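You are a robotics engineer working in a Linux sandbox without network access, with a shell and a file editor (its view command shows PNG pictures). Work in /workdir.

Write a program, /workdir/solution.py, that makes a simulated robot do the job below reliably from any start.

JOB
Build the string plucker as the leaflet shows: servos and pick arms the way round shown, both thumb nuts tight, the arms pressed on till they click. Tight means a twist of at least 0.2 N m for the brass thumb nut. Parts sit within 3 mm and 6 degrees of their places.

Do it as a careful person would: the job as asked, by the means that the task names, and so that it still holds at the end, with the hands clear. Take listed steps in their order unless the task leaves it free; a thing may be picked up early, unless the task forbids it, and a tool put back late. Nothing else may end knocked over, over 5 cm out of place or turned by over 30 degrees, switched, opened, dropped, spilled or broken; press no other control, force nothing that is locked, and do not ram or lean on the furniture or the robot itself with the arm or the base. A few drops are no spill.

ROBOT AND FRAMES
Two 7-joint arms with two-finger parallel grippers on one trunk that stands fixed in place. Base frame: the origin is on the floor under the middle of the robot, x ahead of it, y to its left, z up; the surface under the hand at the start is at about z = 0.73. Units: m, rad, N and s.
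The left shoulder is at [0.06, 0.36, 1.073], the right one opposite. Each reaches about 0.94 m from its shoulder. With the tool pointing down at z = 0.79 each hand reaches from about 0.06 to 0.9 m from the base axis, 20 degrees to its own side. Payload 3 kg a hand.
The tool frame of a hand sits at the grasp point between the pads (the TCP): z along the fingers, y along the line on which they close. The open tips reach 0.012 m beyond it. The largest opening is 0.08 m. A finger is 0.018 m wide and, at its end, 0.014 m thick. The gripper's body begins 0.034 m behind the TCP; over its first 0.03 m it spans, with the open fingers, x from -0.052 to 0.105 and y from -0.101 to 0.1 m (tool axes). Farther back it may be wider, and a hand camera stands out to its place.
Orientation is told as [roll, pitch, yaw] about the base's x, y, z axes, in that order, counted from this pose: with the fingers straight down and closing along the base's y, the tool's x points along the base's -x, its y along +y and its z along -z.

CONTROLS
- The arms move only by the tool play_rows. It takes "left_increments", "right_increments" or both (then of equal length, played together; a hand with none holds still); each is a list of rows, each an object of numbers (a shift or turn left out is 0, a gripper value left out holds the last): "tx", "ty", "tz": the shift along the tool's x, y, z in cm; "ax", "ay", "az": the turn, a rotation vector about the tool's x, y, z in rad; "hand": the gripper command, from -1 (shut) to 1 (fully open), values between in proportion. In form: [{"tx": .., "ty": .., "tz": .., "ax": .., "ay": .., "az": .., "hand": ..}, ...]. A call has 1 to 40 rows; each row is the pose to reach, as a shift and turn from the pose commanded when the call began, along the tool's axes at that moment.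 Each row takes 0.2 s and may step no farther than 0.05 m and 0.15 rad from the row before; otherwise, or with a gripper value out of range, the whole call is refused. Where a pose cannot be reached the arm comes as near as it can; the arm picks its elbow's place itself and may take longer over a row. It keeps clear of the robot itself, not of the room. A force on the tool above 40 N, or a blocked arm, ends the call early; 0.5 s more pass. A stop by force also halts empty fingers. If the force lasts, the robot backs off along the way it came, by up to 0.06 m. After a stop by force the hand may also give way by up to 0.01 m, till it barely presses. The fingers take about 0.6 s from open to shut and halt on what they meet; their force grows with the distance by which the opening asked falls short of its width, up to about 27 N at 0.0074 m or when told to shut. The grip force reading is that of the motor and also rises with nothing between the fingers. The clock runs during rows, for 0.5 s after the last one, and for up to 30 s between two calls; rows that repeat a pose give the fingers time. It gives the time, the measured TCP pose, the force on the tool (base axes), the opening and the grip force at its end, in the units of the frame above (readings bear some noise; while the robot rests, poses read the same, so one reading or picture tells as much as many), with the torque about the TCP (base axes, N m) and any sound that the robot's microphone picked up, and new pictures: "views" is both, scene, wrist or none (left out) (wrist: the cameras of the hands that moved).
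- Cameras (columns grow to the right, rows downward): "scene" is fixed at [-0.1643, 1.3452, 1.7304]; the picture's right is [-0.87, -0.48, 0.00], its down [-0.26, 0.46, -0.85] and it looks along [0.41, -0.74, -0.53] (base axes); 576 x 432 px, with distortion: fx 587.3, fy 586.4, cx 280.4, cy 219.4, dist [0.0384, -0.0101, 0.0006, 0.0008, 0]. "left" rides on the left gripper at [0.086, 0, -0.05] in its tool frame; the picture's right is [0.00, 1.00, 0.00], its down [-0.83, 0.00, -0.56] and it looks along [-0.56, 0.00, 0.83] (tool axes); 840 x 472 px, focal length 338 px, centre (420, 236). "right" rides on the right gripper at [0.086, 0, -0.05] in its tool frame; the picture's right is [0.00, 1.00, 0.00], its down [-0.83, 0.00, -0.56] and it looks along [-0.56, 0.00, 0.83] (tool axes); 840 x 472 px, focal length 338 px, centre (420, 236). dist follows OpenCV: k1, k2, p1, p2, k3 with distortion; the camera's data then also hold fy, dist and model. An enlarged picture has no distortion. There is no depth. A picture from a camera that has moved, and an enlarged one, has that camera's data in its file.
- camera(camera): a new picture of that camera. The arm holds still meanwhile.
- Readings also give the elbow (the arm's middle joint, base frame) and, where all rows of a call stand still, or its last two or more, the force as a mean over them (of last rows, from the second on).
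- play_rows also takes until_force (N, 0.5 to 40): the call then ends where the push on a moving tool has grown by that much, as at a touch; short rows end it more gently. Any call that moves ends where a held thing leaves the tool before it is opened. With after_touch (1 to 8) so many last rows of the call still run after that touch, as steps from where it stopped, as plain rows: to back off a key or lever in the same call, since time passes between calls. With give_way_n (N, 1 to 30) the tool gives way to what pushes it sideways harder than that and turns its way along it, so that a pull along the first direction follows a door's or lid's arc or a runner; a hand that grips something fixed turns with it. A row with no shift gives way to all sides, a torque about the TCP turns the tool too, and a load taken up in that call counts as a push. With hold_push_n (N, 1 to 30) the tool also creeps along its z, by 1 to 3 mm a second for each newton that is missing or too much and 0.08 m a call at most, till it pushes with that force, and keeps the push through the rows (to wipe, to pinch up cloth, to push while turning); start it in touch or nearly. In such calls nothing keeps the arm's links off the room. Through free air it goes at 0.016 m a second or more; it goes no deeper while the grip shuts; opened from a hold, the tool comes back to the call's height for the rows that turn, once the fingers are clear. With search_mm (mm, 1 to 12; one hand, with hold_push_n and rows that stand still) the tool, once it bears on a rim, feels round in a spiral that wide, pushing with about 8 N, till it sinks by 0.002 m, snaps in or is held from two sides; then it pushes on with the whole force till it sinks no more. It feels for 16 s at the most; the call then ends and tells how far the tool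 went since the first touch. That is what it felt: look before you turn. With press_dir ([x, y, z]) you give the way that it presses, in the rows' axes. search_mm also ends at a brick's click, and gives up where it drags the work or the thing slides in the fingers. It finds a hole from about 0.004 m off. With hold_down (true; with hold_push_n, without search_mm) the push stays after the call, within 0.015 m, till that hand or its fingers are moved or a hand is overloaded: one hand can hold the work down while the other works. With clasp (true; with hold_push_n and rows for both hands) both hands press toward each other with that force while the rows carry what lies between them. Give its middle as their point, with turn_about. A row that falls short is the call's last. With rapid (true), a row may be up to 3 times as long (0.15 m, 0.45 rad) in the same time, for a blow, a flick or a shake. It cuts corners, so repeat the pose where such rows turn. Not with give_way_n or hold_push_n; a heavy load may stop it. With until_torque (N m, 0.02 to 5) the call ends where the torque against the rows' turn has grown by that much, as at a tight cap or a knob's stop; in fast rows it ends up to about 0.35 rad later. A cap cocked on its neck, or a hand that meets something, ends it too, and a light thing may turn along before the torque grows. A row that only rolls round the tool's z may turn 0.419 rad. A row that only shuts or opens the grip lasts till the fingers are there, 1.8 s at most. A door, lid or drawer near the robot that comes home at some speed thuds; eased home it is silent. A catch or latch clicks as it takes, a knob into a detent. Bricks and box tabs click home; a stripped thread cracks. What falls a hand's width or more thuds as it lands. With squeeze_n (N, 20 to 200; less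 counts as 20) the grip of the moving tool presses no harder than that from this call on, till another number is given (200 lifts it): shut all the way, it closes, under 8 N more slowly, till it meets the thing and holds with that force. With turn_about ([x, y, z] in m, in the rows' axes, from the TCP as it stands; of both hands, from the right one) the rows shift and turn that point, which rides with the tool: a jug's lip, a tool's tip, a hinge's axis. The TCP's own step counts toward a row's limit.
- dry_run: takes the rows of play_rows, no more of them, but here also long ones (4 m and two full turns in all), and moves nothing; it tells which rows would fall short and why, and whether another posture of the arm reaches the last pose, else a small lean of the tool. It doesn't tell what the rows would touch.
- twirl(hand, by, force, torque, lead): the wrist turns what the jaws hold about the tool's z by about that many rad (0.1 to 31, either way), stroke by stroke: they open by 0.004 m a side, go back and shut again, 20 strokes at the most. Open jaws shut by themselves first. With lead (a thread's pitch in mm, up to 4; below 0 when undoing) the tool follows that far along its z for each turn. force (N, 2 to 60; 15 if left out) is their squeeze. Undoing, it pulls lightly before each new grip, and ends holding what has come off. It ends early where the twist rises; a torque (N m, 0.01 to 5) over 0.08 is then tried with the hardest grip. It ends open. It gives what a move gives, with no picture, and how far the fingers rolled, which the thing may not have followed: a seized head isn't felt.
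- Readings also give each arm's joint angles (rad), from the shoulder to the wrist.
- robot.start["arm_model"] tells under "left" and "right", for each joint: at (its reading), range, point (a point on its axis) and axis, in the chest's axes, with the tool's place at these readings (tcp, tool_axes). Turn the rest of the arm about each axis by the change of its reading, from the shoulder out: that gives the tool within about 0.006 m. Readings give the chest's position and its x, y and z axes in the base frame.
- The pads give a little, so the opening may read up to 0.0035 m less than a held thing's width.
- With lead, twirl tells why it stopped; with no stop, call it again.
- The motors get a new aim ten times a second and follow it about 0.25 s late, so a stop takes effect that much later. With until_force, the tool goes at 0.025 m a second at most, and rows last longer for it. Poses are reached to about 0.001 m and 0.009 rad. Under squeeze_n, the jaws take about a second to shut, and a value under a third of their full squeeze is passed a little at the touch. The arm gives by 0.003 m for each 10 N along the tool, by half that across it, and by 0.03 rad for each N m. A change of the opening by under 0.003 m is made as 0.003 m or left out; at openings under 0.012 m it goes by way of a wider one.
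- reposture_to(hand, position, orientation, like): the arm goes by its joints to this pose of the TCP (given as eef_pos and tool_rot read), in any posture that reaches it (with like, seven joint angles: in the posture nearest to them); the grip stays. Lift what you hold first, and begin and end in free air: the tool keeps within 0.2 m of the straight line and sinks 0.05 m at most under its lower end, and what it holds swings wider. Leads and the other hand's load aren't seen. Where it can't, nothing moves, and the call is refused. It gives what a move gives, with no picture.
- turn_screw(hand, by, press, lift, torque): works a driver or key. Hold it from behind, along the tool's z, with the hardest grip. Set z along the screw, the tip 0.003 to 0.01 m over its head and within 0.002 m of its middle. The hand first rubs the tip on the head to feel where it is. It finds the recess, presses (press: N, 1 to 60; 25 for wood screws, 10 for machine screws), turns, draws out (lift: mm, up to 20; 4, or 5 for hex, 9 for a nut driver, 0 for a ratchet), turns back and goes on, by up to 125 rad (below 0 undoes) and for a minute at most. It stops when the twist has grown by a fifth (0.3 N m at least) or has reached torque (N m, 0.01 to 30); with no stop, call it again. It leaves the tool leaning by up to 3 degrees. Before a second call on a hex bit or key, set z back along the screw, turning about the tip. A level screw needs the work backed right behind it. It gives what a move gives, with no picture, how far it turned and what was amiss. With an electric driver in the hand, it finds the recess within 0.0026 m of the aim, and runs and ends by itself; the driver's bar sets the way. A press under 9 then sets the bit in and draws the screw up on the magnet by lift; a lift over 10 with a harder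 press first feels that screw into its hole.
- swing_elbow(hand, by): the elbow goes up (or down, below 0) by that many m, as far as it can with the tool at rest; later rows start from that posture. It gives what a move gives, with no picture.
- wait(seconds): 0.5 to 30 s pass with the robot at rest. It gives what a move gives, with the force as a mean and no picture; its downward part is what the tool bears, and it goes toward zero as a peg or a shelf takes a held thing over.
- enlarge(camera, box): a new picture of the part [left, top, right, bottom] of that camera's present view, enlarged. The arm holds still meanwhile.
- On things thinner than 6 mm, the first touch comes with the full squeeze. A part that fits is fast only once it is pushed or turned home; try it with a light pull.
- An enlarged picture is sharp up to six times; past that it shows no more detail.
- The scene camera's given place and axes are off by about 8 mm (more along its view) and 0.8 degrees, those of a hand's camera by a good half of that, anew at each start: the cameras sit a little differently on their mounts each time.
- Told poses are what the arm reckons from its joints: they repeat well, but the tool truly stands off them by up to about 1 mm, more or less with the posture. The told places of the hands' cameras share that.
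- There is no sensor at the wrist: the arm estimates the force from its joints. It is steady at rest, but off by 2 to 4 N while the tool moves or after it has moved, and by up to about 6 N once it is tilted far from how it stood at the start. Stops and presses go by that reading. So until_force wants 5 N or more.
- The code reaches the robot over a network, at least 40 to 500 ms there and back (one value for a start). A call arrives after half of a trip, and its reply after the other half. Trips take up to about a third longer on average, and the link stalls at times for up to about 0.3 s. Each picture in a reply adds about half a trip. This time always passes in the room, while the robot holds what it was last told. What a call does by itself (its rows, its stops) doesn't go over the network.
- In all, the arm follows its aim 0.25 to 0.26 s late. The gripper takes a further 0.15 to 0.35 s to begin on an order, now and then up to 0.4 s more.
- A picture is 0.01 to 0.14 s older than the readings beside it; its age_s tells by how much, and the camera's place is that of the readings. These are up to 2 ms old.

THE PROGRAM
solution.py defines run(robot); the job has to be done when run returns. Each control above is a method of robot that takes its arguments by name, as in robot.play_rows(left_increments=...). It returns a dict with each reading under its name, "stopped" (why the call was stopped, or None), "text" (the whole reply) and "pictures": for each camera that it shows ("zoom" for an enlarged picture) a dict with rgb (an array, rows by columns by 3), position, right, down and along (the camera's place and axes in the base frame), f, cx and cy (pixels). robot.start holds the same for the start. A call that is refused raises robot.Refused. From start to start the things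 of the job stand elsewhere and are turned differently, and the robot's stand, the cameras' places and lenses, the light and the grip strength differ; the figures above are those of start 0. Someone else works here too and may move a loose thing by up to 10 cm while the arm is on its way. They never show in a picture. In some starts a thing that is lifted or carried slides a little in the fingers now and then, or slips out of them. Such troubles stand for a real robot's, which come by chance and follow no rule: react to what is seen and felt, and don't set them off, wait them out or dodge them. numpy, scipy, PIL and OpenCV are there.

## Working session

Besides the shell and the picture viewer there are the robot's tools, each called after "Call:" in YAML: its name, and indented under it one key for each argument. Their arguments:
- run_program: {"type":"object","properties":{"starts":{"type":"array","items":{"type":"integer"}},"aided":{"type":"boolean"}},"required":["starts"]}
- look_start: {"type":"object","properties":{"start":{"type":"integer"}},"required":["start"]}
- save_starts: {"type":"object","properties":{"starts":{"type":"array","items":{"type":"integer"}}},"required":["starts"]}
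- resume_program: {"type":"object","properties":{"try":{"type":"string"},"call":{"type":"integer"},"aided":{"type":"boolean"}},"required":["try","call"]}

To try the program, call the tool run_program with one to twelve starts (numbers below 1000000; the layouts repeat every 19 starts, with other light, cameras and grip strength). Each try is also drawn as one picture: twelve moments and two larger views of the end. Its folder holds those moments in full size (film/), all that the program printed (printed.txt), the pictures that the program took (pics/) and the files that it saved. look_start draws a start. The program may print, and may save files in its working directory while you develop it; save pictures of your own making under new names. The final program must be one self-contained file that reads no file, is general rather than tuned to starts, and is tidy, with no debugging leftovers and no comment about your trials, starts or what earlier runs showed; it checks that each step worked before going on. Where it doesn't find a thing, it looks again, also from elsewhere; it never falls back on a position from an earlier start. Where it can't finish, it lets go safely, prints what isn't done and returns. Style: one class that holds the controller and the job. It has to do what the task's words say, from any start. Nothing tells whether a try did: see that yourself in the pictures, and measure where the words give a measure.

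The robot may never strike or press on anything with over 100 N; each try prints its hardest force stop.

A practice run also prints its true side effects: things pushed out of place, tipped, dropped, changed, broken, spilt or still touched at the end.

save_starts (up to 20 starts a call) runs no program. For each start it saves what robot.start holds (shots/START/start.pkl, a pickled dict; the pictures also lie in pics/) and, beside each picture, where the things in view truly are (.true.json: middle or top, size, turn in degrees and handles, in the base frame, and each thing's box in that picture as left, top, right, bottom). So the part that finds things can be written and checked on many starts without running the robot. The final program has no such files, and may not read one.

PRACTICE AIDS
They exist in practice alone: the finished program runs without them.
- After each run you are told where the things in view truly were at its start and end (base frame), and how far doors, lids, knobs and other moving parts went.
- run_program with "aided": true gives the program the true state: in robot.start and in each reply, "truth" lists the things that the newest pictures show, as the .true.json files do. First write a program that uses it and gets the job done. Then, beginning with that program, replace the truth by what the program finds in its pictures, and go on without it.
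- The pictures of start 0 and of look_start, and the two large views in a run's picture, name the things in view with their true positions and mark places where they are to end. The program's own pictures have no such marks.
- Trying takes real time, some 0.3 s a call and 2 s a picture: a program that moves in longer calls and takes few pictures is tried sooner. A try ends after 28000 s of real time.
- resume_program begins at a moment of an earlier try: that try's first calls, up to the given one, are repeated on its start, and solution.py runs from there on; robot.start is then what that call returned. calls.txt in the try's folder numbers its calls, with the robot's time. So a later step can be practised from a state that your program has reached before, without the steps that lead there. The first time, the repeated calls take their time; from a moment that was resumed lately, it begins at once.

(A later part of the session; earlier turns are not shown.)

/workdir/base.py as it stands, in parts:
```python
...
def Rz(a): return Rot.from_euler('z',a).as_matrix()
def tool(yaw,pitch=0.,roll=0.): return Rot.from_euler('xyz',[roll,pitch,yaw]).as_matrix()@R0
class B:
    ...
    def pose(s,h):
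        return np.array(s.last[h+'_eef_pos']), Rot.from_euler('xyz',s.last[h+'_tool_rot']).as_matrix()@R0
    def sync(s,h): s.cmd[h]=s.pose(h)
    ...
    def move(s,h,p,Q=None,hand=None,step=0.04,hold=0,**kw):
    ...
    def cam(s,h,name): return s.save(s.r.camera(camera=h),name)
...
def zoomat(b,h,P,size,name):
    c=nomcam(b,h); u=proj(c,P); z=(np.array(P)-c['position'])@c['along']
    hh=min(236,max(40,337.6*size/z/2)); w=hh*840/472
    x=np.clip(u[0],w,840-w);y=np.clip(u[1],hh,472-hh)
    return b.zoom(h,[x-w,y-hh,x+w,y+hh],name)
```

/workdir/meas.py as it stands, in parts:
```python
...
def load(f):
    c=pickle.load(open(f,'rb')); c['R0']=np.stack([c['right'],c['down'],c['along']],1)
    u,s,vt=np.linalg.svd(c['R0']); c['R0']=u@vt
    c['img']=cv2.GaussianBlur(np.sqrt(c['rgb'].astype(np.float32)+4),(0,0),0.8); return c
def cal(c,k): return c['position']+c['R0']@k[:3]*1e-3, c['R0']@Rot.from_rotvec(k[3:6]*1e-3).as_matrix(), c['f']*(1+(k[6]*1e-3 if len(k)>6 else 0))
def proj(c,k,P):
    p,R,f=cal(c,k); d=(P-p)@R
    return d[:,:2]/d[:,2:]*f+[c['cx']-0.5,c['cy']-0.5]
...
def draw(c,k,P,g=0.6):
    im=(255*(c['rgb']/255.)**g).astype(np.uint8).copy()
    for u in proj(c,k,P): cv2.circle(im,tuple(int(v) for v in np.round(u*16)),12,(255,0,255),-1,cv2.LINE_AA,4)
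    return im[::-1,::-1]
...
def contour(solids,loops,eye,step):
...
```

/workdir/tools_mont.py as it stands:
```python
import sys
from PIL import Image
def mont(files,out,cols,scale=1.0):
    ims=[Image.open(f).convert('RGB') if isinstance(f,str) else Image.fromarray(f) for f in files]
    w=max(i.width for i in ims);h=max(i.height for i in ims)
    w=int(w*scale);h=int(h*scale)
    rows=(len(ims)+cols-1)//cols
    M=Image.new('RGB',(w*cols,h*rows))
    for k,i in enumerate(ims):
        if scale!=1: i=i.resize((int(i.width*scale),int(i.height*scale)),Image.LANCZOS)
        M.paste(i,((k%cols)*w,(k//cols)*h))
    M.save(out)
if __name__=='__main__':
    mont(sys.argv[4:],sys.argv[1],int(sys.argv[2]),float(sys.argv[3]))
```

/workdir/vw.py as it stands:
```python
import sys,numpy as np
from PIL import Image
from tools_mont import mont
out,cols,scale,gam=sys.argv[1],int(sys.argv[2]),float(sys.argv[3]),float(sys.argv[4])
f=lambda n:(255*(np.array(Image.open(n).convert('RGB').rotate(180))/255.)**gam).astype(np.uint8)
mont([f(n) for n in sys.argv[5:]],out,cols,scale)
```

View /workdir/v/a.png

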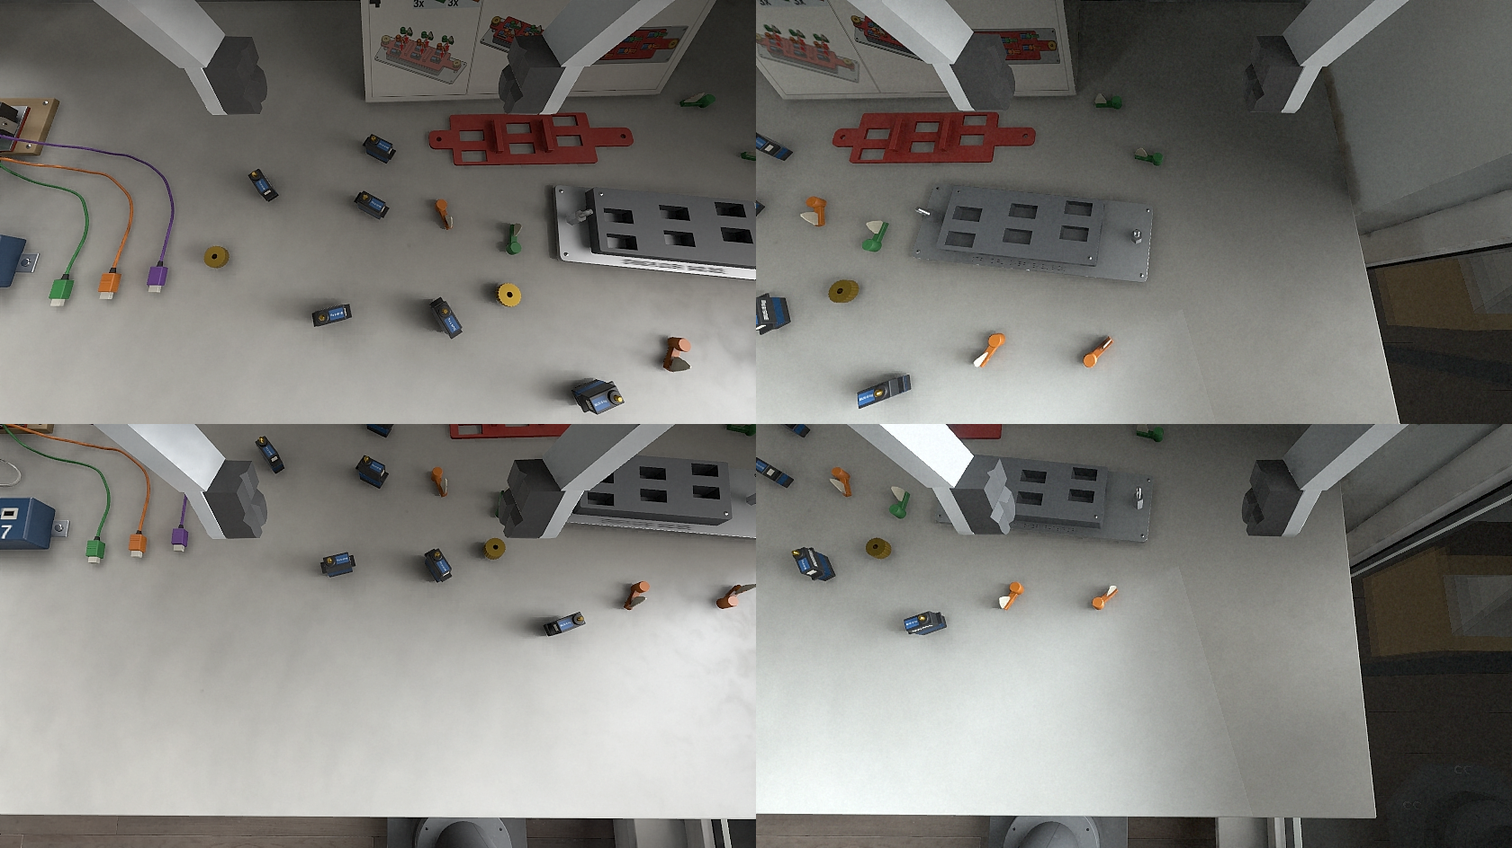

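```bash
cd /workdir && cat > e5.py <<'EOF'
np.set_printoptions(precision=2,suppress=True,linewidth=200)
F=np.array([.6442,.11815]);FY=-1.443
def fr(x,y): return F+Rz(FY)[:2,:2]@[x*1e-3,y*1e-3]
def op(w): return w/40.-1
def err(b,h='left'):
    p,Q=b.pose(h); return np.r_[(p-b.cmd[h][0])*1e3,Rot.from_matrix(Q@b.cmd[h][1].T).as_rotvec()*1e3]
def st(b,tag,h='left'):
    r=b.last; print(tag,'t',r['time_s'],'z %.1f'%(r[h+'_eef_pos'][2]*1e3),'err',err(b,h),'F',r[h+'_wrist_force'],'T',r[h+'_wrist_torque'],'op',r[h+'_opening'],r[h+'_gripper_force'],r['stopped'],{k:v for k,v in r.items() if not k.startswith(('left_','right_','chest','pic','text','time','stopped','truth')) and 'joints allow' not in k})
def turn(b,h,p,yaw,hand=None):
    y0=b.yaw[h]; p0=b.cmd[h][0]; n=int(abs(yaw-y0)/2.5)+1
    for k in range(1,n+1): b.move(h,p0+(np.array(p)-p0)*k/n,tool(y0+(yaw-y0)*k/n),hand=hand)
    b.yaw[h]=yaw
def fitrange(a,p):
    rad=np.arctan2(p[1]-.36,p[0]-.06); c=rad-np.radians(45)
    d=(a-c+np.pi)%(2*np.pi)-np.pi
    return c+d,abs(d)
def run(robot):
    b=B(robot); h='left'; b.yaw={'left':0,'right':0}
    b.move('right',[0.4,-0.4,1.0])
    sv=[(.516,.178,-1),(.511,.398,42),(.439,.143,69),(.782,.307,-139),(.6,.351,83),(.678,.441,127)]
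    for n,((x,y,a),(j,i)) in enumerate(zip(sv,[(j,i) for j in(.5,-.5) for i in(-1,0,1)])):
        t=fr(66*i,10.5*i+31.5*j)
        o=min([(max(fitrange(np.radians(a)+s,(x,y))[1],fitrange(FY+s,t)[1]),s) for s in(np.pi/2,-np.pi/2)])[1]
        y1=fitrange(np.radians(a)+o,(x,y))[0]; y2=fitrange(FY+o,t)[0]
        turn(b,h,[x,y,.82],y1,op(50)); st(b,f'above {n}')
        if n==0:
            for d in ([.0005,0,0],[.0005,0,0],[0,.0005,0],[0,-.0003,0],[-.001,0,0],[0,0,-.0005],[0,0,0]):
                b.move(h,b.cmd[h][0]+d); st(b,str(d))
        b.move(h,[x,y,.762]); st(b,'down')
        b.move(h,[x,y,.762],hand=-1); st(b,'shut')
        b.move(h,[x,y,.83]); st(b,'up')
        turn(b,h,[*t,.83],y2)
        b.move(h,[*t,.762+.025+.006]); st(b,'hover')
        if n in(0,3,4): b.cam(h,f'hov{n}'); zoomat(b,h,[*t,.765],.07,f'hovz{n}')
        b.move(h,[*t,.762+.005],step=.003,until_force=8); st(b,'in')
        if n==0: print(b.last['text'])
        if b.last['left_eef_pos'][2]>.776:
            b.last=robot.play_rows(left_increments=[{}]*5,hold_push_n=10,search_mm=4); b.sync(h); st(b,'search')
        b.move(h,b.cmd[h][0],hand=op(42)); st(b,'open')
        b.move(h,[*t,.83])
    b.cam(h,'end')
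EOF
cat base.py e5.py > solution.py
```

```text
(no output)
```

Call:
run_program:
  starts: [0]
  aided: true

```text
start 0: the program ran to its end; ended at 163 s after 79 calls; force stops 0; side effects: none; picture: runs/008_start0/film.png
truly, at the start (base frame, m): plucker frame middle [0.645, 0.105, 0.753], turned -83.0 degrees; clamp plate middle [0.775, 0.11, 0.737], turned -90.0 degrees; mini servo middle [0.516, 0.178, 0.749], turned -1.0 degrees; mini servo middle [0.511, 0.398, 0.749], turned 42.0 degrees; mini servo middle [0.439, 0.143, 0.749], turned 69.0 degrees; mini servo middle [0.782, 0.307, 0.749], turned -139.0 degrees; mini servo middle [0.6, 0.351, 0.749], turned 83.0 degrees; mini servo middle [0.678, 0.441, 0.749], turned 127.0 degrees; pick arm middle [0.529, -0.128, 0.743], turned 66.0 degrees; pick arm middle [0.704, -0.117, 0.743], turned 108.0 degrees; pick arm middle [0.61, -0.109, 0.743], turned -137.0 degrees; pick arm middle [0.795, -0.077, 0.743], turned 65.0 degrees; pick arm middle [0.44, 0.074, 0.743], turned 98.0 degrees; pick arm middle [0.781, -0.21, 0.743], turned -73.0 degrees; brass thumb nut middle [0.507, 0.082, 0.737], turned 149.0 degrees; brass thumb nut middle [0.67, -0.273, 0.737], turned -21.0 degrees
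truly, at the end (base frame, m): plucker frame middle [0.642, 0.103, 0.753], turned -82.0 degrees; clamp plate middle [0.775, 0.11, 0.737], turned -90.0 degrees; mini servo middle [0.639, 0.183, 0.758], turned -82.0 degrees; mini servo middle [0.659, 0.119, 0.758], turned -80.0 degrees; mini servo middle [0.678, 0.056, 0.758], turned -82.0 degrees; mini servo middle [0.608, 0.179, 0.758], turned -83.0 degrees; mini servo middle [0.639, 0.113, 0.768], turned -98.0 degrees; mini servo middle [0.648, 0.051, 0.758], turned -82.0 degrees; pick arm middle [0.529, -0.128, 0.743], turned 66.0 degrees; pick arm middle [0.704, -0.117, 0.743], turned 108.0 degrees; pick arm middle [0.61, -0.109, 0.743], turned -137.0 degrees; pick arm middle [0.44, 0.074, 0.743], turned 98.0 degrees; pick arm middle [0.781, -0.21, 0.743], turned -73.0 degrees; brass thumb nut middle [0.507, 0.082, 0.737], turned 149.0 degrees; brass thumb nut middle [0.67, -0.273, 0.737], turned -21.0 degrees; plucker leaflet middle [0.926, 0.11, 0.863], turned -90.0 degrees
 0.04] op 0.0419 27.2 None {}
hover t 125.3 z 789.3 err [-1.28  1.36 -3.7   8.67  3.13 -0.21] F [-1.2, 0.7, 0.6] T [0.02, -0.25, -0.01] op 0.0419 26.8 None {}
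STOP stopped in row 5 (left hand): the force on the tool changed by as much as was asked; the commanded pose now lies on the row's line, as far along as the tool got
in t 128.1 z 784.1 err [0. 0. 0. 0. 0. 0.] F [-0.9, 1.0, 2.1] T [-0.02, -0.23, -0.05] op 0.0419 27.1 stopped in row 5 (left hand): the force on the tool changed by as much as was asked; the commanded pose now lies on the row's line, as far along as the tool got {}
search t 133.0 z 768.3 err [0. 0. 0. 0. 0. 0.] F [-0.6, 0.4, 2.7] T [0.05, -0.15, 0.05] op 0.0419 26.8 stopped in row 5 (left hand): it sank and bears again, or is held from two sides; the commanded pose is now the measured one {'the left tool went since the first touch': [0.001, -0.0018, -0.0158]}
open t 134.7 z 768.3 err [ 0.  -0.1  0.   0.   0.   0. ] F [-0.5, 0.1, 1.4] T [0.03, -0.13, 0.05] op 0.0428 2.5 None {}
above 5 t 142.9 z 818.8 err [ 0.4  -0.3  -1.2  -3.6  -0.2  -1.77] F [-0.7, -1.1, 0.4] T [0.13, -0.08, -0.05] op 0.0498 0.1 None {}
down t 144.1 z 761.6 err [ 0.6   0.3  -0.4  -2.4  -1.8  -4.77] F [0.8, 0.7, 0.2] T [0.01, -0.04, 0.09] op 0.0498 0.1 None {}
shut t 145.9 z 761.6 err [ 0.5   0.5  -0.4  -3.19 -2.41  2.23] F [0.7, 0.4, 0.2] T [-0.02, -0.04, 0.04] op 0.0312 26.8 None {}
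up t 147.0 z 828.7 err [ 0.6  -0.2  -1.3  -2.8   0.39  0.23] F [-0.3, 0.0, 0.1] T [0.04, -0.09, 0.0] op 0.0312 26.7 None {}
hover t 155.1 z 793.7 err [-0.3  -0.32  0.7  -1.72 -2.24  4.79] F [-0.7, -0.1, 0.5] T [0.04, -0.08, 0.08] op 0.0312 26.9 None {}
STOP stopped in row 4 (left hand): the force on the tool changed by as much as was asked; the commanded pose now lies on the row's line, as far along as the tool got
in t 156.6 z 785.8 err [0. 0. 0. 0. 0. 0.] F [-0.7, 0.1, 1.2] T [0.03, -0.19, -0.02] op 0.0312 26.7 stopped in row 4 (left hand): the force on the tool changed by as much as was asked; the commanded pose now lies on the row's line, as far along as the tool got {}
search t 159.7 z 770.9 err [0. 0. 0. 0. 0. 0.] F [-2.4, 0.7, 0.9] T [0.09, -0.32, -0.01] op 0.0312 27.0 stopped in row 5 (left hand): it sank and bears again, or is held from two sides; the commanded pose is now the measured one {'the left tool went since the first touch': [-0.0003, -0.0003, -0.0149]}
open t 161.0 z 770.9 err [ 0.  -0.1  0.   0.   0.   0. ] F [-2.2, 0.4, 0.7] T [0.09, -0.31, -0.02] op 0.0422 0.0 None {}
```

```bash
cd /workdir && cut -c1-190 runs/008_start0/printed.txt | grep -v "^STOP" | head -90; python vw.py v/a.png 2 0.8 0.7 runs/008_start0/{hov0,hovz0,hov3,hovz3,hovz4,end}.png
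```

```text
above 0 t 5.5 z 820.1 err [-0.1  -0.7   0.1   1.9  -5.04 -6.76] F [-0.5, 0.5, 1.2] T [-0.01, -0.09, -0.04] op 0.05 0.0 None {}
[0.0005, 0, 0] t 6.5 z 820.1 err [ 0.3   0.2   0.1  -0.09 -5.   -1.75] F [-0.5, 0.1, 0.9] T [0.05, -0.13, 0.01] op 0.05 0.0 None {}
[0.0005, 0, 0] t 7.4 z 820.1 err [-0.3   0.2   0.1  -0.09 -5.   -1.75] F [-0.5, 0.2, 1.0] T [0.05, -0.12, 0.0] op 0.05 0.0 None {}
[0, 0.0005, 0] t 8.6 z 820.1 err [-0.3  -0.3   0.1  -0.09 -5.   -1.75] F [-0.7, 0.2, 0.9] T [0.04, -0.14, 0.0] op 0.05 0.2 None {}
[0, -0.0003, 0] t 9.5 z 820.1 err [-0.2   0.    0.1  -0.09 -5.   -1.75] F [-0.6, 0.3, 0.9] T [0.03, -0.13, 0.01] op 0.05 0.1 None {}
[-0.001, 0, 0] t 10.4 z 820.1 err [ 0.7   0.    0.1  -0.09 -5.   -1.75] F [-0.6, 0.2, 1.0] T [0.04, -0.13, 0.0] op 0.05 0.0 None {}
[0, 0, -0.0005] t 11.4 z 820.1 err [ 0.7   0.    0.6  -0.09 -5.   -1.75] F [-0.6, 0.3, 0.9] T [0.03, -0.13, 0.01] op 0.05 0.1 None {}
[0, 0, 0] t 12.3 z 820.1 err [ 0.7   0.    0.6  -0.09 -5.   -1.75] F [-0.7, 0.2, 0.9] T [0.04, -0.13, 0.01] op 0.05 0.2 None {}
down t 13.4 z 762.4 err [ 0.2   0.    0.4   1.96 -2.04 -1.75] F [-0.8, -0.4, 0.9] T [0.18, -0.09, 0.02] op 0.05 0.1 None {}
shut t 15.3 z 762.2 err [ 0.1   0.2   0.2   1.94 -3.04 -1.75] F [-0.6, -0.3, 0.7] T [0.17, -0.09, 0.05] op 0.0312 27.3 None {}
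up t 16.4 z 829.9 err [ 0.    0.   -0.1   1.96 -2.04 -1.75] F [-0.6, 0.4, -1.6] T [0.01, -0.15, -0.06] op 0.0312 26.8 None {}
hover t 20.5 z 792.6 err [ 0.1   0.12 -0.4   0.51 -3.97 -2.2 ] F [-0.6, 0.4, 0.5] T [0.02, -0.11, -0.05] op 0.0312 26.5 None {}
in t 23.4 z 787.4 err [0. 0. 0. 0. 0. 0.] F [-0.3, 0.4, 1.4] T [-0.02, -0.03, -0.02] op 0.0312 26.7 stopped in row 5 (left hand): the force on the tool changed by as much as was asked; the c
time_s: 23.4
left_eef_pos: [0.6418, 0.1842, 0.7874]
left_tool_rot: [0.0, 0.004, -3.016]
left_wrist_force: [-0.3, 0.4, 1.4]
left_wrist_torque: [-0.02, -0.03, -0.02]
left_opening: 0.0312
left_gripper_force: 26.7
left_joint angles: [-0.051, 0.661, 0.339, 1.969, -0.387, 0.571, -2.468]
left_elbow: [0.3158, 0.3459, 1.2751]
right_eef_pos: [0.3995, -0.3999, 0.9998]
right_tool_rot: [-0.002, -0.002, 0.0]
right_wrist_force: [1.8, 1.0, 0.6]
right_wrist_torque: [-0.08, 0.34, 0.05]
right_opening: 0.08
right_gripper_force: 0.1
right_joint angles: [-0.017, -0.557, -0.105, 2.808, -0.073, 0.888, -0.061]
right_elbow: [-0.0382, -0.3669, 1.3851]
left joints allow a turn about the tool's z of: [1.571, -5.411]
chest position: [-0.0002, 0.0001, 1.0728]
chest axes: [[1.0, 0.0, 0.0], [0.0, 1.0, 0.0], [0.0, 0.0, 1.0]]
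stopped in row 5 (left hand): the force on the tool changed by as much as was asked; the commanded pose now lies on the row's line, as far along as the tool got
search t 26.7 z 771.5 err [0. 0. 0. 0. 0. 0.] F [-0.7, 0.3, 1.9] T [-0.09, -0.1, -0.06] op 0.0312 26.7 stopped in row 5 (left hand): it sank and bears again, or is held from two sides; the c
open t 28.0 z 771.4 err [ 0.1 -0.1 -0.1  0.   0.   0. ] F [-0.4, 0.3, 1.2] T [-0.06, -0.12, -0.06] op 0.0422 0.0 None {}
above 1 t 33.1 z 819.4 err [-0.3   0.4  -0.6  -0.88 -3.5   8.76] F [-0.4, -0.9, 0.7] T [0.15, -0.06, -0.02] op 0.0502 0.1 None {}
down t 34.2 z 762.2 err [-0.2  -0.1   0.2  -0.14 -2.82  3.76] F [-0.6, -0.3, 1.3] T [0.13, -0.15, 0.0] op 0.0502 0.0 None {}
shut t 36.0 z 761.1 err [-0.1  -0.2  -0.9  -0.14 -2.82  3.76] F [-0.6, -0.5, 0.8] T [0.09, -0.11, 0.05] op 0.0372 26.7 None {}
up t 37.2 z 828.9 err [ 0.3   0.   -1.1  -1.48 -1.34  3.76] F [0.0, 0.2, 0.8] T [0.07, -0.09, -0.09] op 0.0372 27.2 None {}
hover t 42.2 z 792.9 err [ 0.68  0.04 -0.1   2.23 -1.73 -4.2 ] F [-0.2, 0.5, 0.7] T [-0.03, -0.12, 0.04] op 0.0372 26.6 None {}
in t 45.2 z 770.9 err [0. 0. 0. 0. 0. 0.] F [3.4, -1.3, 2.1] T [0.01, -0.28, -0.03] op 0.0372 27.1 stopped in row 9 (left hand): the force on the tool changed by as much as was asked; the co
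open t 46.9 z 770.7 err [ 0.   0.  -0.2  0.   0.   0. ] F [-0.7, -0.2, 2.4] T [0.03, -0.22, -0.03] op 0.0422 0.0 None {}
above 2 t 53.5 z 821.3 err [-1.3   0.2   1.3  -2.89  6.45  3.53] F [0.9, 1.7, -0.1] T [-0.15, 0.06, -0.08] op 0.0502 0.1 None {}
down t 54.7 z 763.6 err [-2.    0.2   1.6  -3.09  8.69 -0.46] F [-0.4, 0.3, 1.3] T [-0.04, -0.28, 0.11] op 0.0502 0.1 None {}
shut t 56.0 z 763.5 err [-2.    0.5   1.5  -3.81  6.82 -0.47] F [-0.3, 0.2, 1.4] T [-0.01, -0.25, 0.11] op 0.0312 26.8 None {}
up t 57.1 z 831.3 err [-1.1   0.5   1.3  -2.16  8.33  0.54] F [0.2, 0.8, -0.7] T [-0.02, 0.05, 0.08] op 0.0312 26.9 None {}
hover t 63.7 z 793.4 err [-1.65  1.07  0.4  -4.99  7.43 -0.19] F [-0.7, 0.3, 0.2] T [0.03, -0.19, -0.1] op 0.0312 26.6 None {}
in t 65.3 z 788.7 err [0. 0. 0. 0. 0. 0.] F [-1.3, -0.4, 1.3] T [0.12, -0.24, 0.1] op 0.0312 26.7 stopped in row 4 (left hand): the force on the tool changed by as much as was asked; the com
search t 74.7 z 772.8 err [0. 0. 0. 0. 0. 0.] F [-0.5, -0.3, 1.8] T [0.04, -0.02, 0.01] op 0.0312 27.3 stopped in row 5 (left hand): it sank and bears again, or is held from two sides; the c
open t 76.0 z 772.7 err [ 0.    0.   -0.1  -0.99 -0.13 -0.  ] F [-0.4, -0.4, 0.8] T [0.05, -0.02, 0.01] op 0.0422 0.0 None {}
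above 3 t 81.2 z 819.4 err [ 0.3  -0.2  -0.6  -1.02  5.74  2.22] F [-1.4, -1.3, -0.8] T [0.24, -0.28, -0.08] op 0.0502 0.0 None {}
down t 82.3 z 761.1 err [ 0.5  -0.1  -0.9  -0.16  7.81 -1.77] F [-0.9, -0.4, 0.9] T [-0.04, -0.1, 0.02] op 0.0502 0.0 None {}
shut t 84.0 z 761.5 err [ 0.5   0.1  -0.5  -0.36  4.99 -1.78] F [-0.9, -0.5, 0.3] T [0.05, -0.17, 0.01] op 0.0377 26.7 None {}
up t 85.1 z 828.6 err [-0.4   0.   -1.4  -0.36  4.99 -1.78] F [-0.3, 1.7, 0.0] T [-0.06, -0.1, -0.09] op 0.0377 26.9 None {}
hover t 88.4 z 793.3 err [ 0.55  0.13  0.3  -1.73 -2.24  3.2 ] F [-0.5, 0.1, 1.2] T [0.08, -0.08, -0.03] op 0.0377 27.1 None {}
in t 91.5 z 785.9 err [0. 0. 0. 0. 0. 0.] F [-0.9, 0.9, -0.3] T [-0.08, -0.12, 0.03] op 0.0377 27.2 stopped in row 5 (left hand): the force on the tool changed by as much as was asked; the c
search t 109.8 z 770.1 err [0. 0. 0. 0. 0. 0.] F [0.4, -0.6, 7.3] T [-0.22, 0.01, 0.01] op 0.0313 26.5 None {'the left tool went since the first touch': [-0.004, -0.0021, -0.0034]}
open t 111.5 z 770.3 err [-0.1  0.3  0.2  0.   0.   0. ] F [1.0, 1.0, -0.5] T [-0.02, 0.05, -0.01] op 0.0422 0.1 None {}
above 4 t 114.4 z 818.8 err [ 0.1   1.2  -1.2   7.45  3.09 -6.84] F [-0.7, -1.4, 0.4] T [0.23, -0.1, 0.04] op 0.0503 0.0 None {}
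down t 115.5 z 760.0 err [-1.1   2.3  -2.   11.53  3.61 -2.85] F [-0.3, 0.1, 1.9] T [0.09, -0.04, 0.03] op 0.0503 0.0 None {}
shut t 117.4 z 760.1 err [-0.5   2.4  -1.9  11.29  1.62 -2.84] F [-0.4, 0.0, 1.5] T [0.12, -0.04, 0.04] op 0.0419 26.6 None {}
up t 118.5 z 828.4 err [-0.3   2.   -1.6  11.29  1.62 -2.84] F [-0.3, -0.4, -0.2] T [0.07, -0.04, 0.04] op 0.0419 27.2 None {}
hover t 125.3 z 789.3 err [-1.28  1.36 -3.7   8.67  3.13 -0.21] F [-1.2, 0.7, 0.6] T [0.02, -0.25, -0.01] op 0.0419 26.8 None {}
in t 128.1 z 784.1 err [0. 0. 0. 0. 0. 0.] F [-0.9, 1.0, 2.1] T [-0.02, -0.23, -0.05] op 0.0419 27.1 stopped in row 5 (left hand): the force on the tool changed by as much as was asked; the 
search t 133.0 z 768.3 err [0. 0. 0. 0. 0. 0.] F [-0.6, 0.4, 2.7] T [0.05, -0.15, 0.05] op 0.0419 26.8 stopped in row 5 (left hand): it sank and bears again, or is held from two sides; the c
open t 134.7 z 768.3 err [ 0.  -0.1  0.   0.   0.   0. ] F [-0.5, 0.1, 1.4] T [0.03, -0.13, 0.05] op 0.0428 2.5 None {}
above 5 t 142.9 z 818.8 err [ 0.4  -0.3  -1.2  -3.6  -0.2  -1.77] F [-0.7, -1.1, 0.4] T [0.13, -0.08, -0.05] op 0.0498 0.1 None {}
down t 144.1 z 761.6 err [ 0.6   0.3  -0.4  -2.4  -1.8  -4.77] F [0.8, 0.7, 0.2] T [0.01, -0.04, 0.09] op 0.0498 0.1 None {}
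shut t 145.9 z 761.6 err [ 0.5   0.5  -0.4  -3.19 -2.41  2.23] F [0.7, 0.4, 0.2] T [-0.02, -0.04, 0.04] op 0.0312 26.8 None {}
up t 147.0 z 828.7 err [ 0.6  -0.2  -1.3  -2.8   0.39  0.23] F [-0.3, 0.0, 0.1] T [0.04, -0.09, 0.0] op 0.0312 26.7 None {}
hover t 155.1 z 793.7 err [-0.3  -0.32  0.7  -1.72 -2.24  4.79] F [-0.7, -0.1, 0.5] T [0.04, -0.08, 0.08] op 0.0312 26.9 None {}
in t 156.6 z 785.8 err [0. 0. 0. 0. 0. 0.] F [-0.7, 0.1, 1.2] T [0.03, -0.19, -0.02] op 0.0312 26.7 stopped in row 4 (left hand): the force on the tool changed by as much as was asked; the c
search t 159.7 z 770.9 err [0. 0. 0. 0. 0. 0.] F [-2.4, 0.7, 0.9] T [0.09, -0.32, -0.01] op 0.0312 27.0 stopped in row 5 (left hand): it sank and bears again, or is held from two sides; the 
open t 161.0 z 770.9 err [ 0.  -0.1  0.   0.   0.   0. ] F [-2.2, 0.4, 0.7] T [0.09, -0.31, -0.02] op 0.0422 0.0 None {}
```

View /workdir/v/a.png

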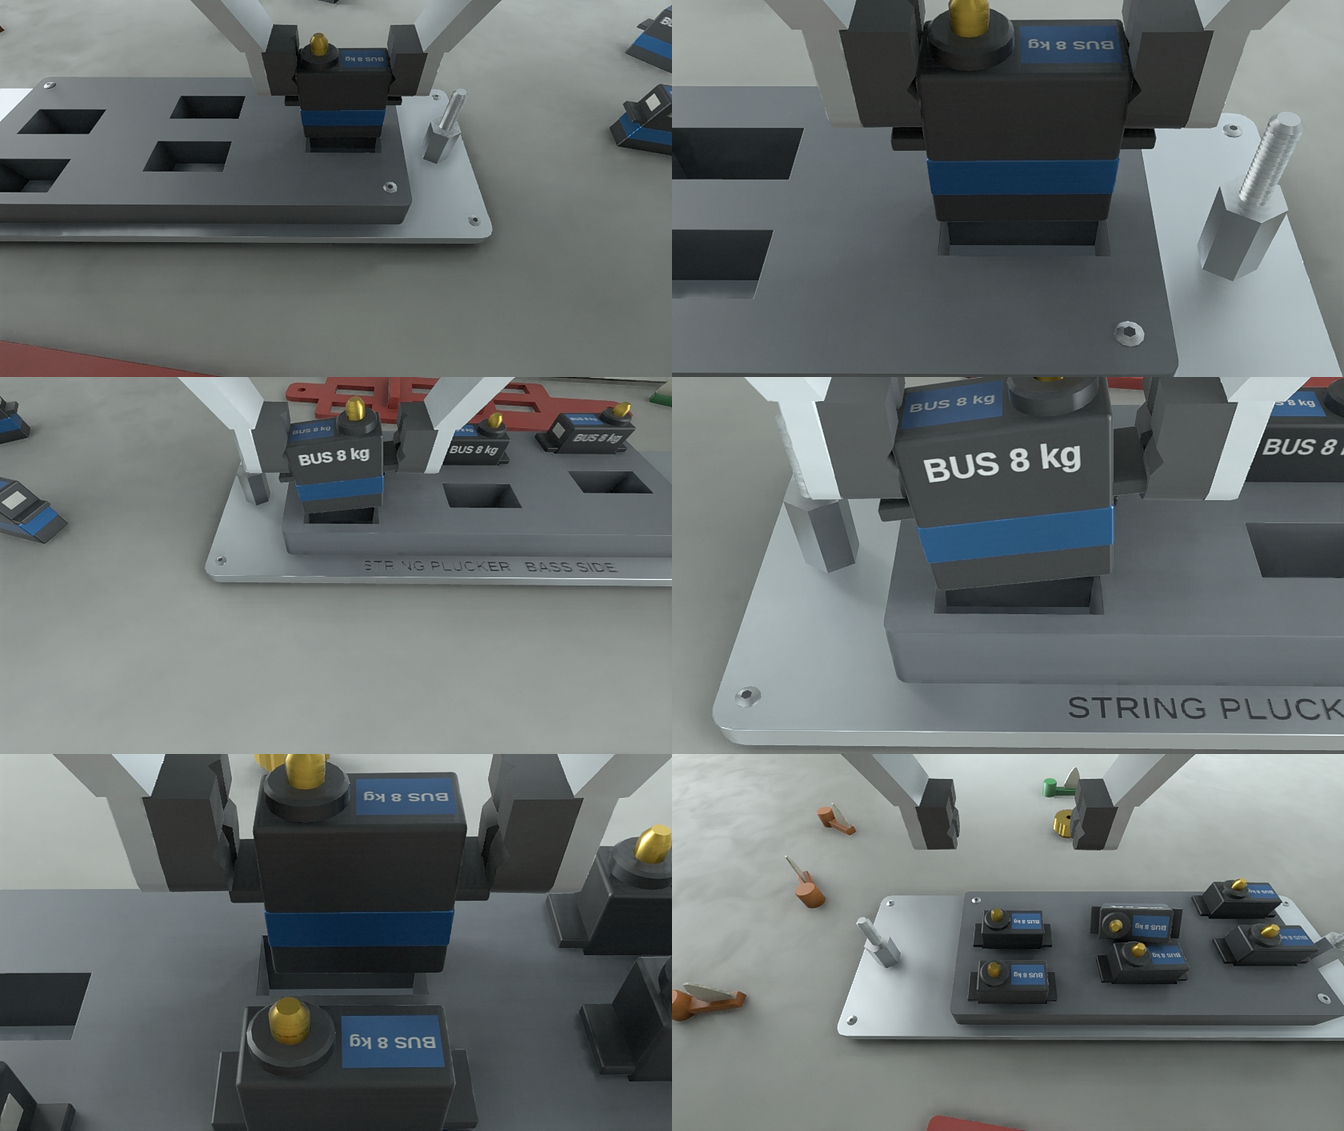

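```bash
cd /workdir
ls runs/005_start0/gr*; python vw.py v/a.png 2 0.8 0.6 runs/005_start0/gr*.png
```

```text
runs/005_start0/gr0.pkl
runs/005_start0/gr0.png
runs/005_start0/gr1.pkl
runs/005_start0/gr1.png
runs/005_start0/gr2.pkl
runs/005_start0/gr2.png
runs/005_start0/gr3.pkl
runs/005_start0/gr3.png
runs/005_start0/grz0.pkl
runs/005_start0/grz0.png
runs/005_start0/grz1.pkl
runs/005_start0/grz1.png
runs/005_start0/grz2.pkl
runs/005_start0/grz2.png
runs/005_start0/grz3.pkl
runs/005_start0/grz3.png
```

View /workdir/v/a.png

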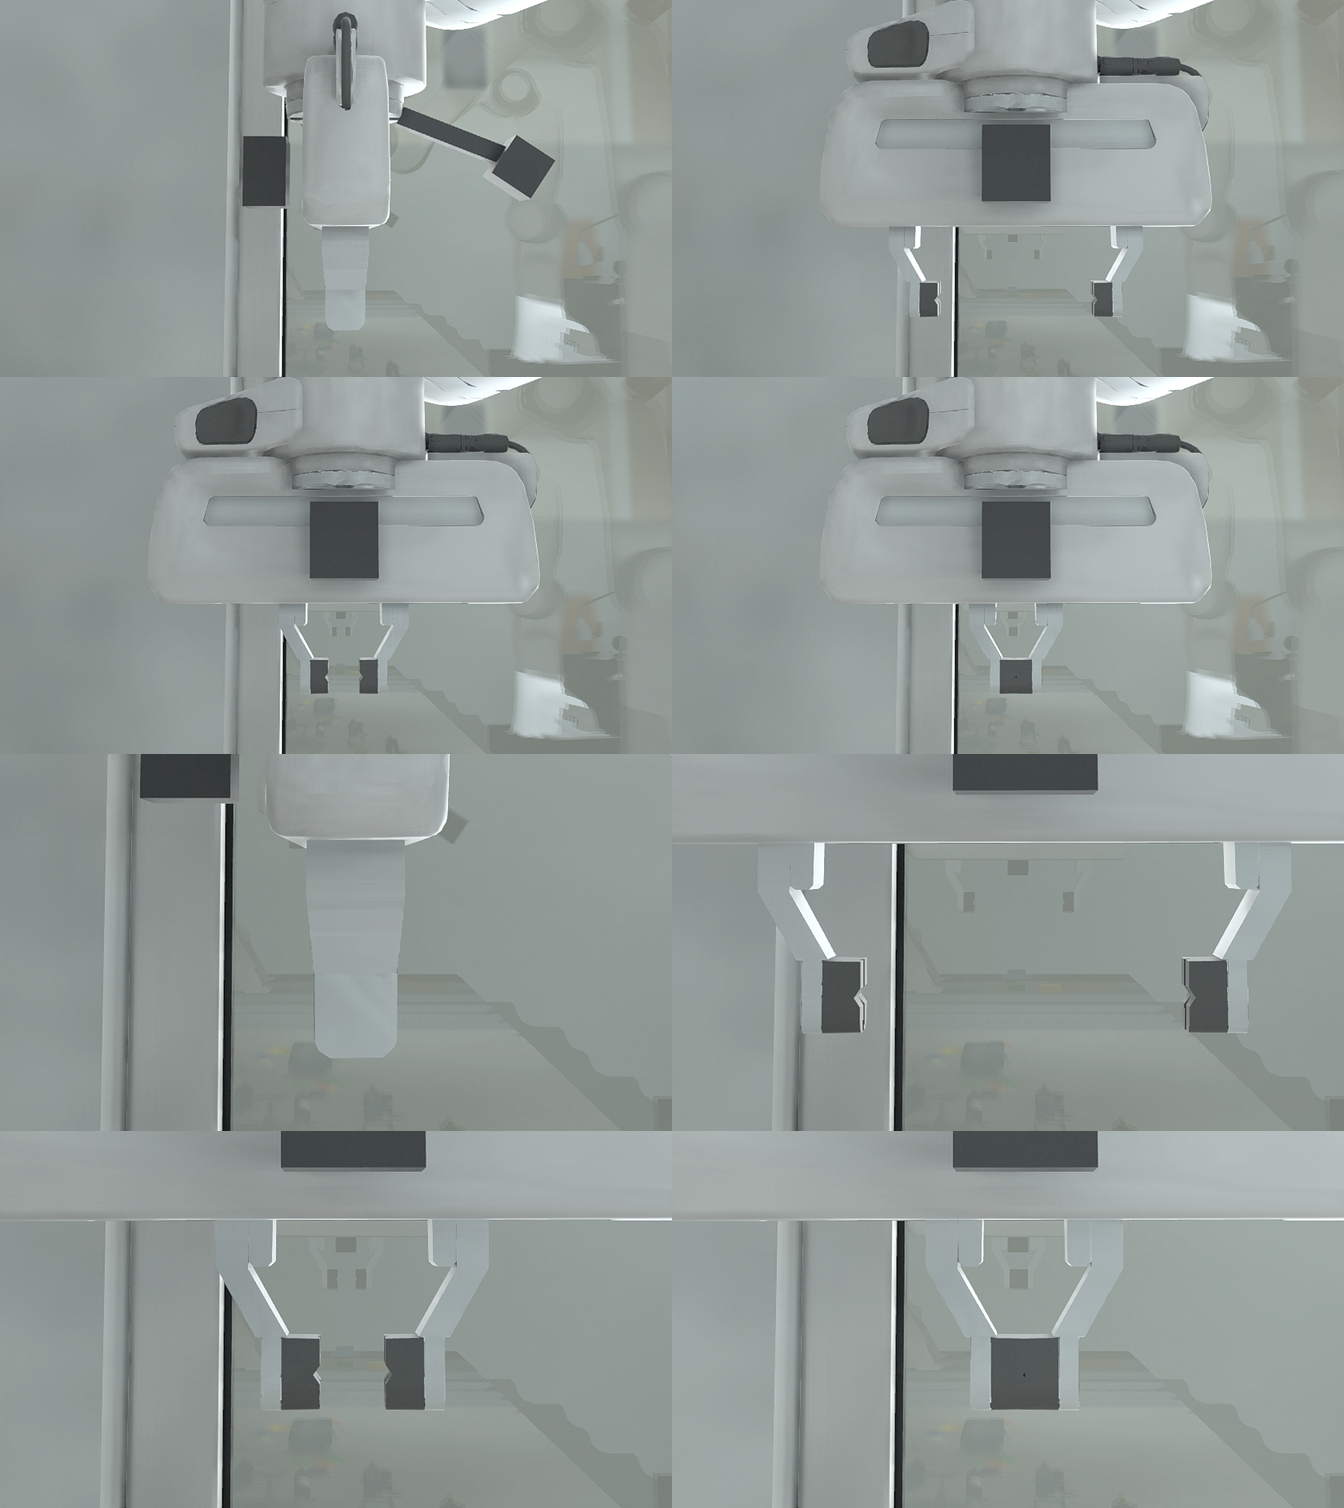

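```bash
cd /workdir && cat > m4.py <<'EOF'
from meas import *
from tools_mont import mont
k=np.array([2.1,-2.0,-0.5,1.5,6.5,-7.5])
fs=['runs/008_start0/hovz4.pkl','runs/008_start0/hovz3.pkl','runs/008_start0/end.pkl','runs/005_start0/fr2.pkl']
a=np.arcsin(.562); ims=[]
for f in fs:
    c=load(f); w=c['read']['left_opening']*500
    c['position']=np.array([86.2,0,-50.4])*1e-3; c['R0']=np.array([[0,1,0],[-np.cos(a),0,-np.sin(a)],[-np.sin(a),0,np.cos(a)]]).T
    o=[(-8.7,-6.2),(8.7,-6.2),(8.7,9),(7.7,11),(5.5,12),(-5.5,12),(-7.7,11),(-8.7,9)]
    S=[np.array([(x,s*(w+y),z) for x,z in o for y in ys]) for s in(-1,1) for ys in((-1.,8.7),(8.7,13.3))]
    i,j,t=contour(S,[],cal(c,k)[0]*1e3,.7); V=np.concatenate(S); P=(V[i]*(1-t[:,None])+V[j]*t[:,None])*1e-3
    if c['f']<400:
        u=proj(c,k,P); x0,y0=(u.min(0)-15).astype(int); x1,y1=(u.max(0)+15).astype(int); s=1200/(x1-x0)
        c['rgb']=cv2.resize(c['rgb'][y0:y1,x0:x1],None,fx=s,fy=s,interpolation=cv2.INTER_CUBIC); c['cx']=(c['cx']-x0)*s; c['cy']=(c['cy']-y0)*s; c['f']*=s
    ims.append(draw(c,k,P)[:330]); print(w*2)
mont(ims,'v/a.png',1)
EOF
python m4.py
```

```text
41.9
37.699999999999996
42.2
80.0
```

View /workdir/v/a.png

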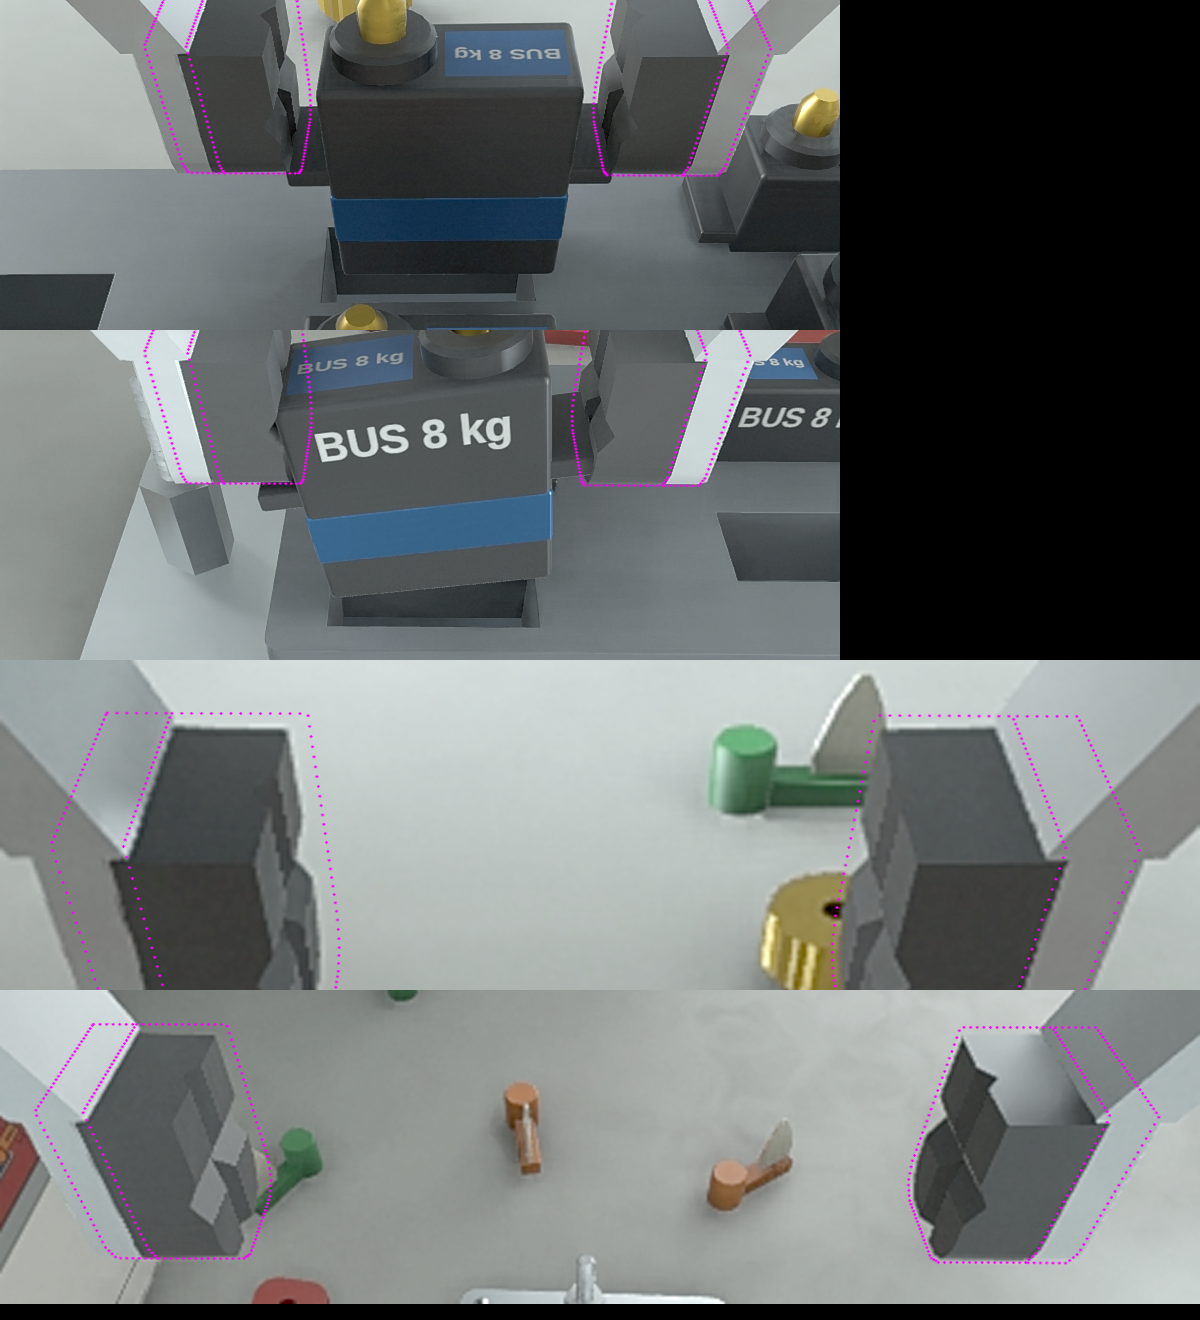

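```bash
cd /workdir && python vw.py v/a.png 2 1.0 0.7 runs/006_start0/leaf.png runs/006_start0/sur_left1.png runs/007_start9/leaf.png  runs/007_start9/sur_right1.png; grep -h -i leaflet -A12 shots/*/pics/*.true.json | head -30
```

```text
(no output)
```

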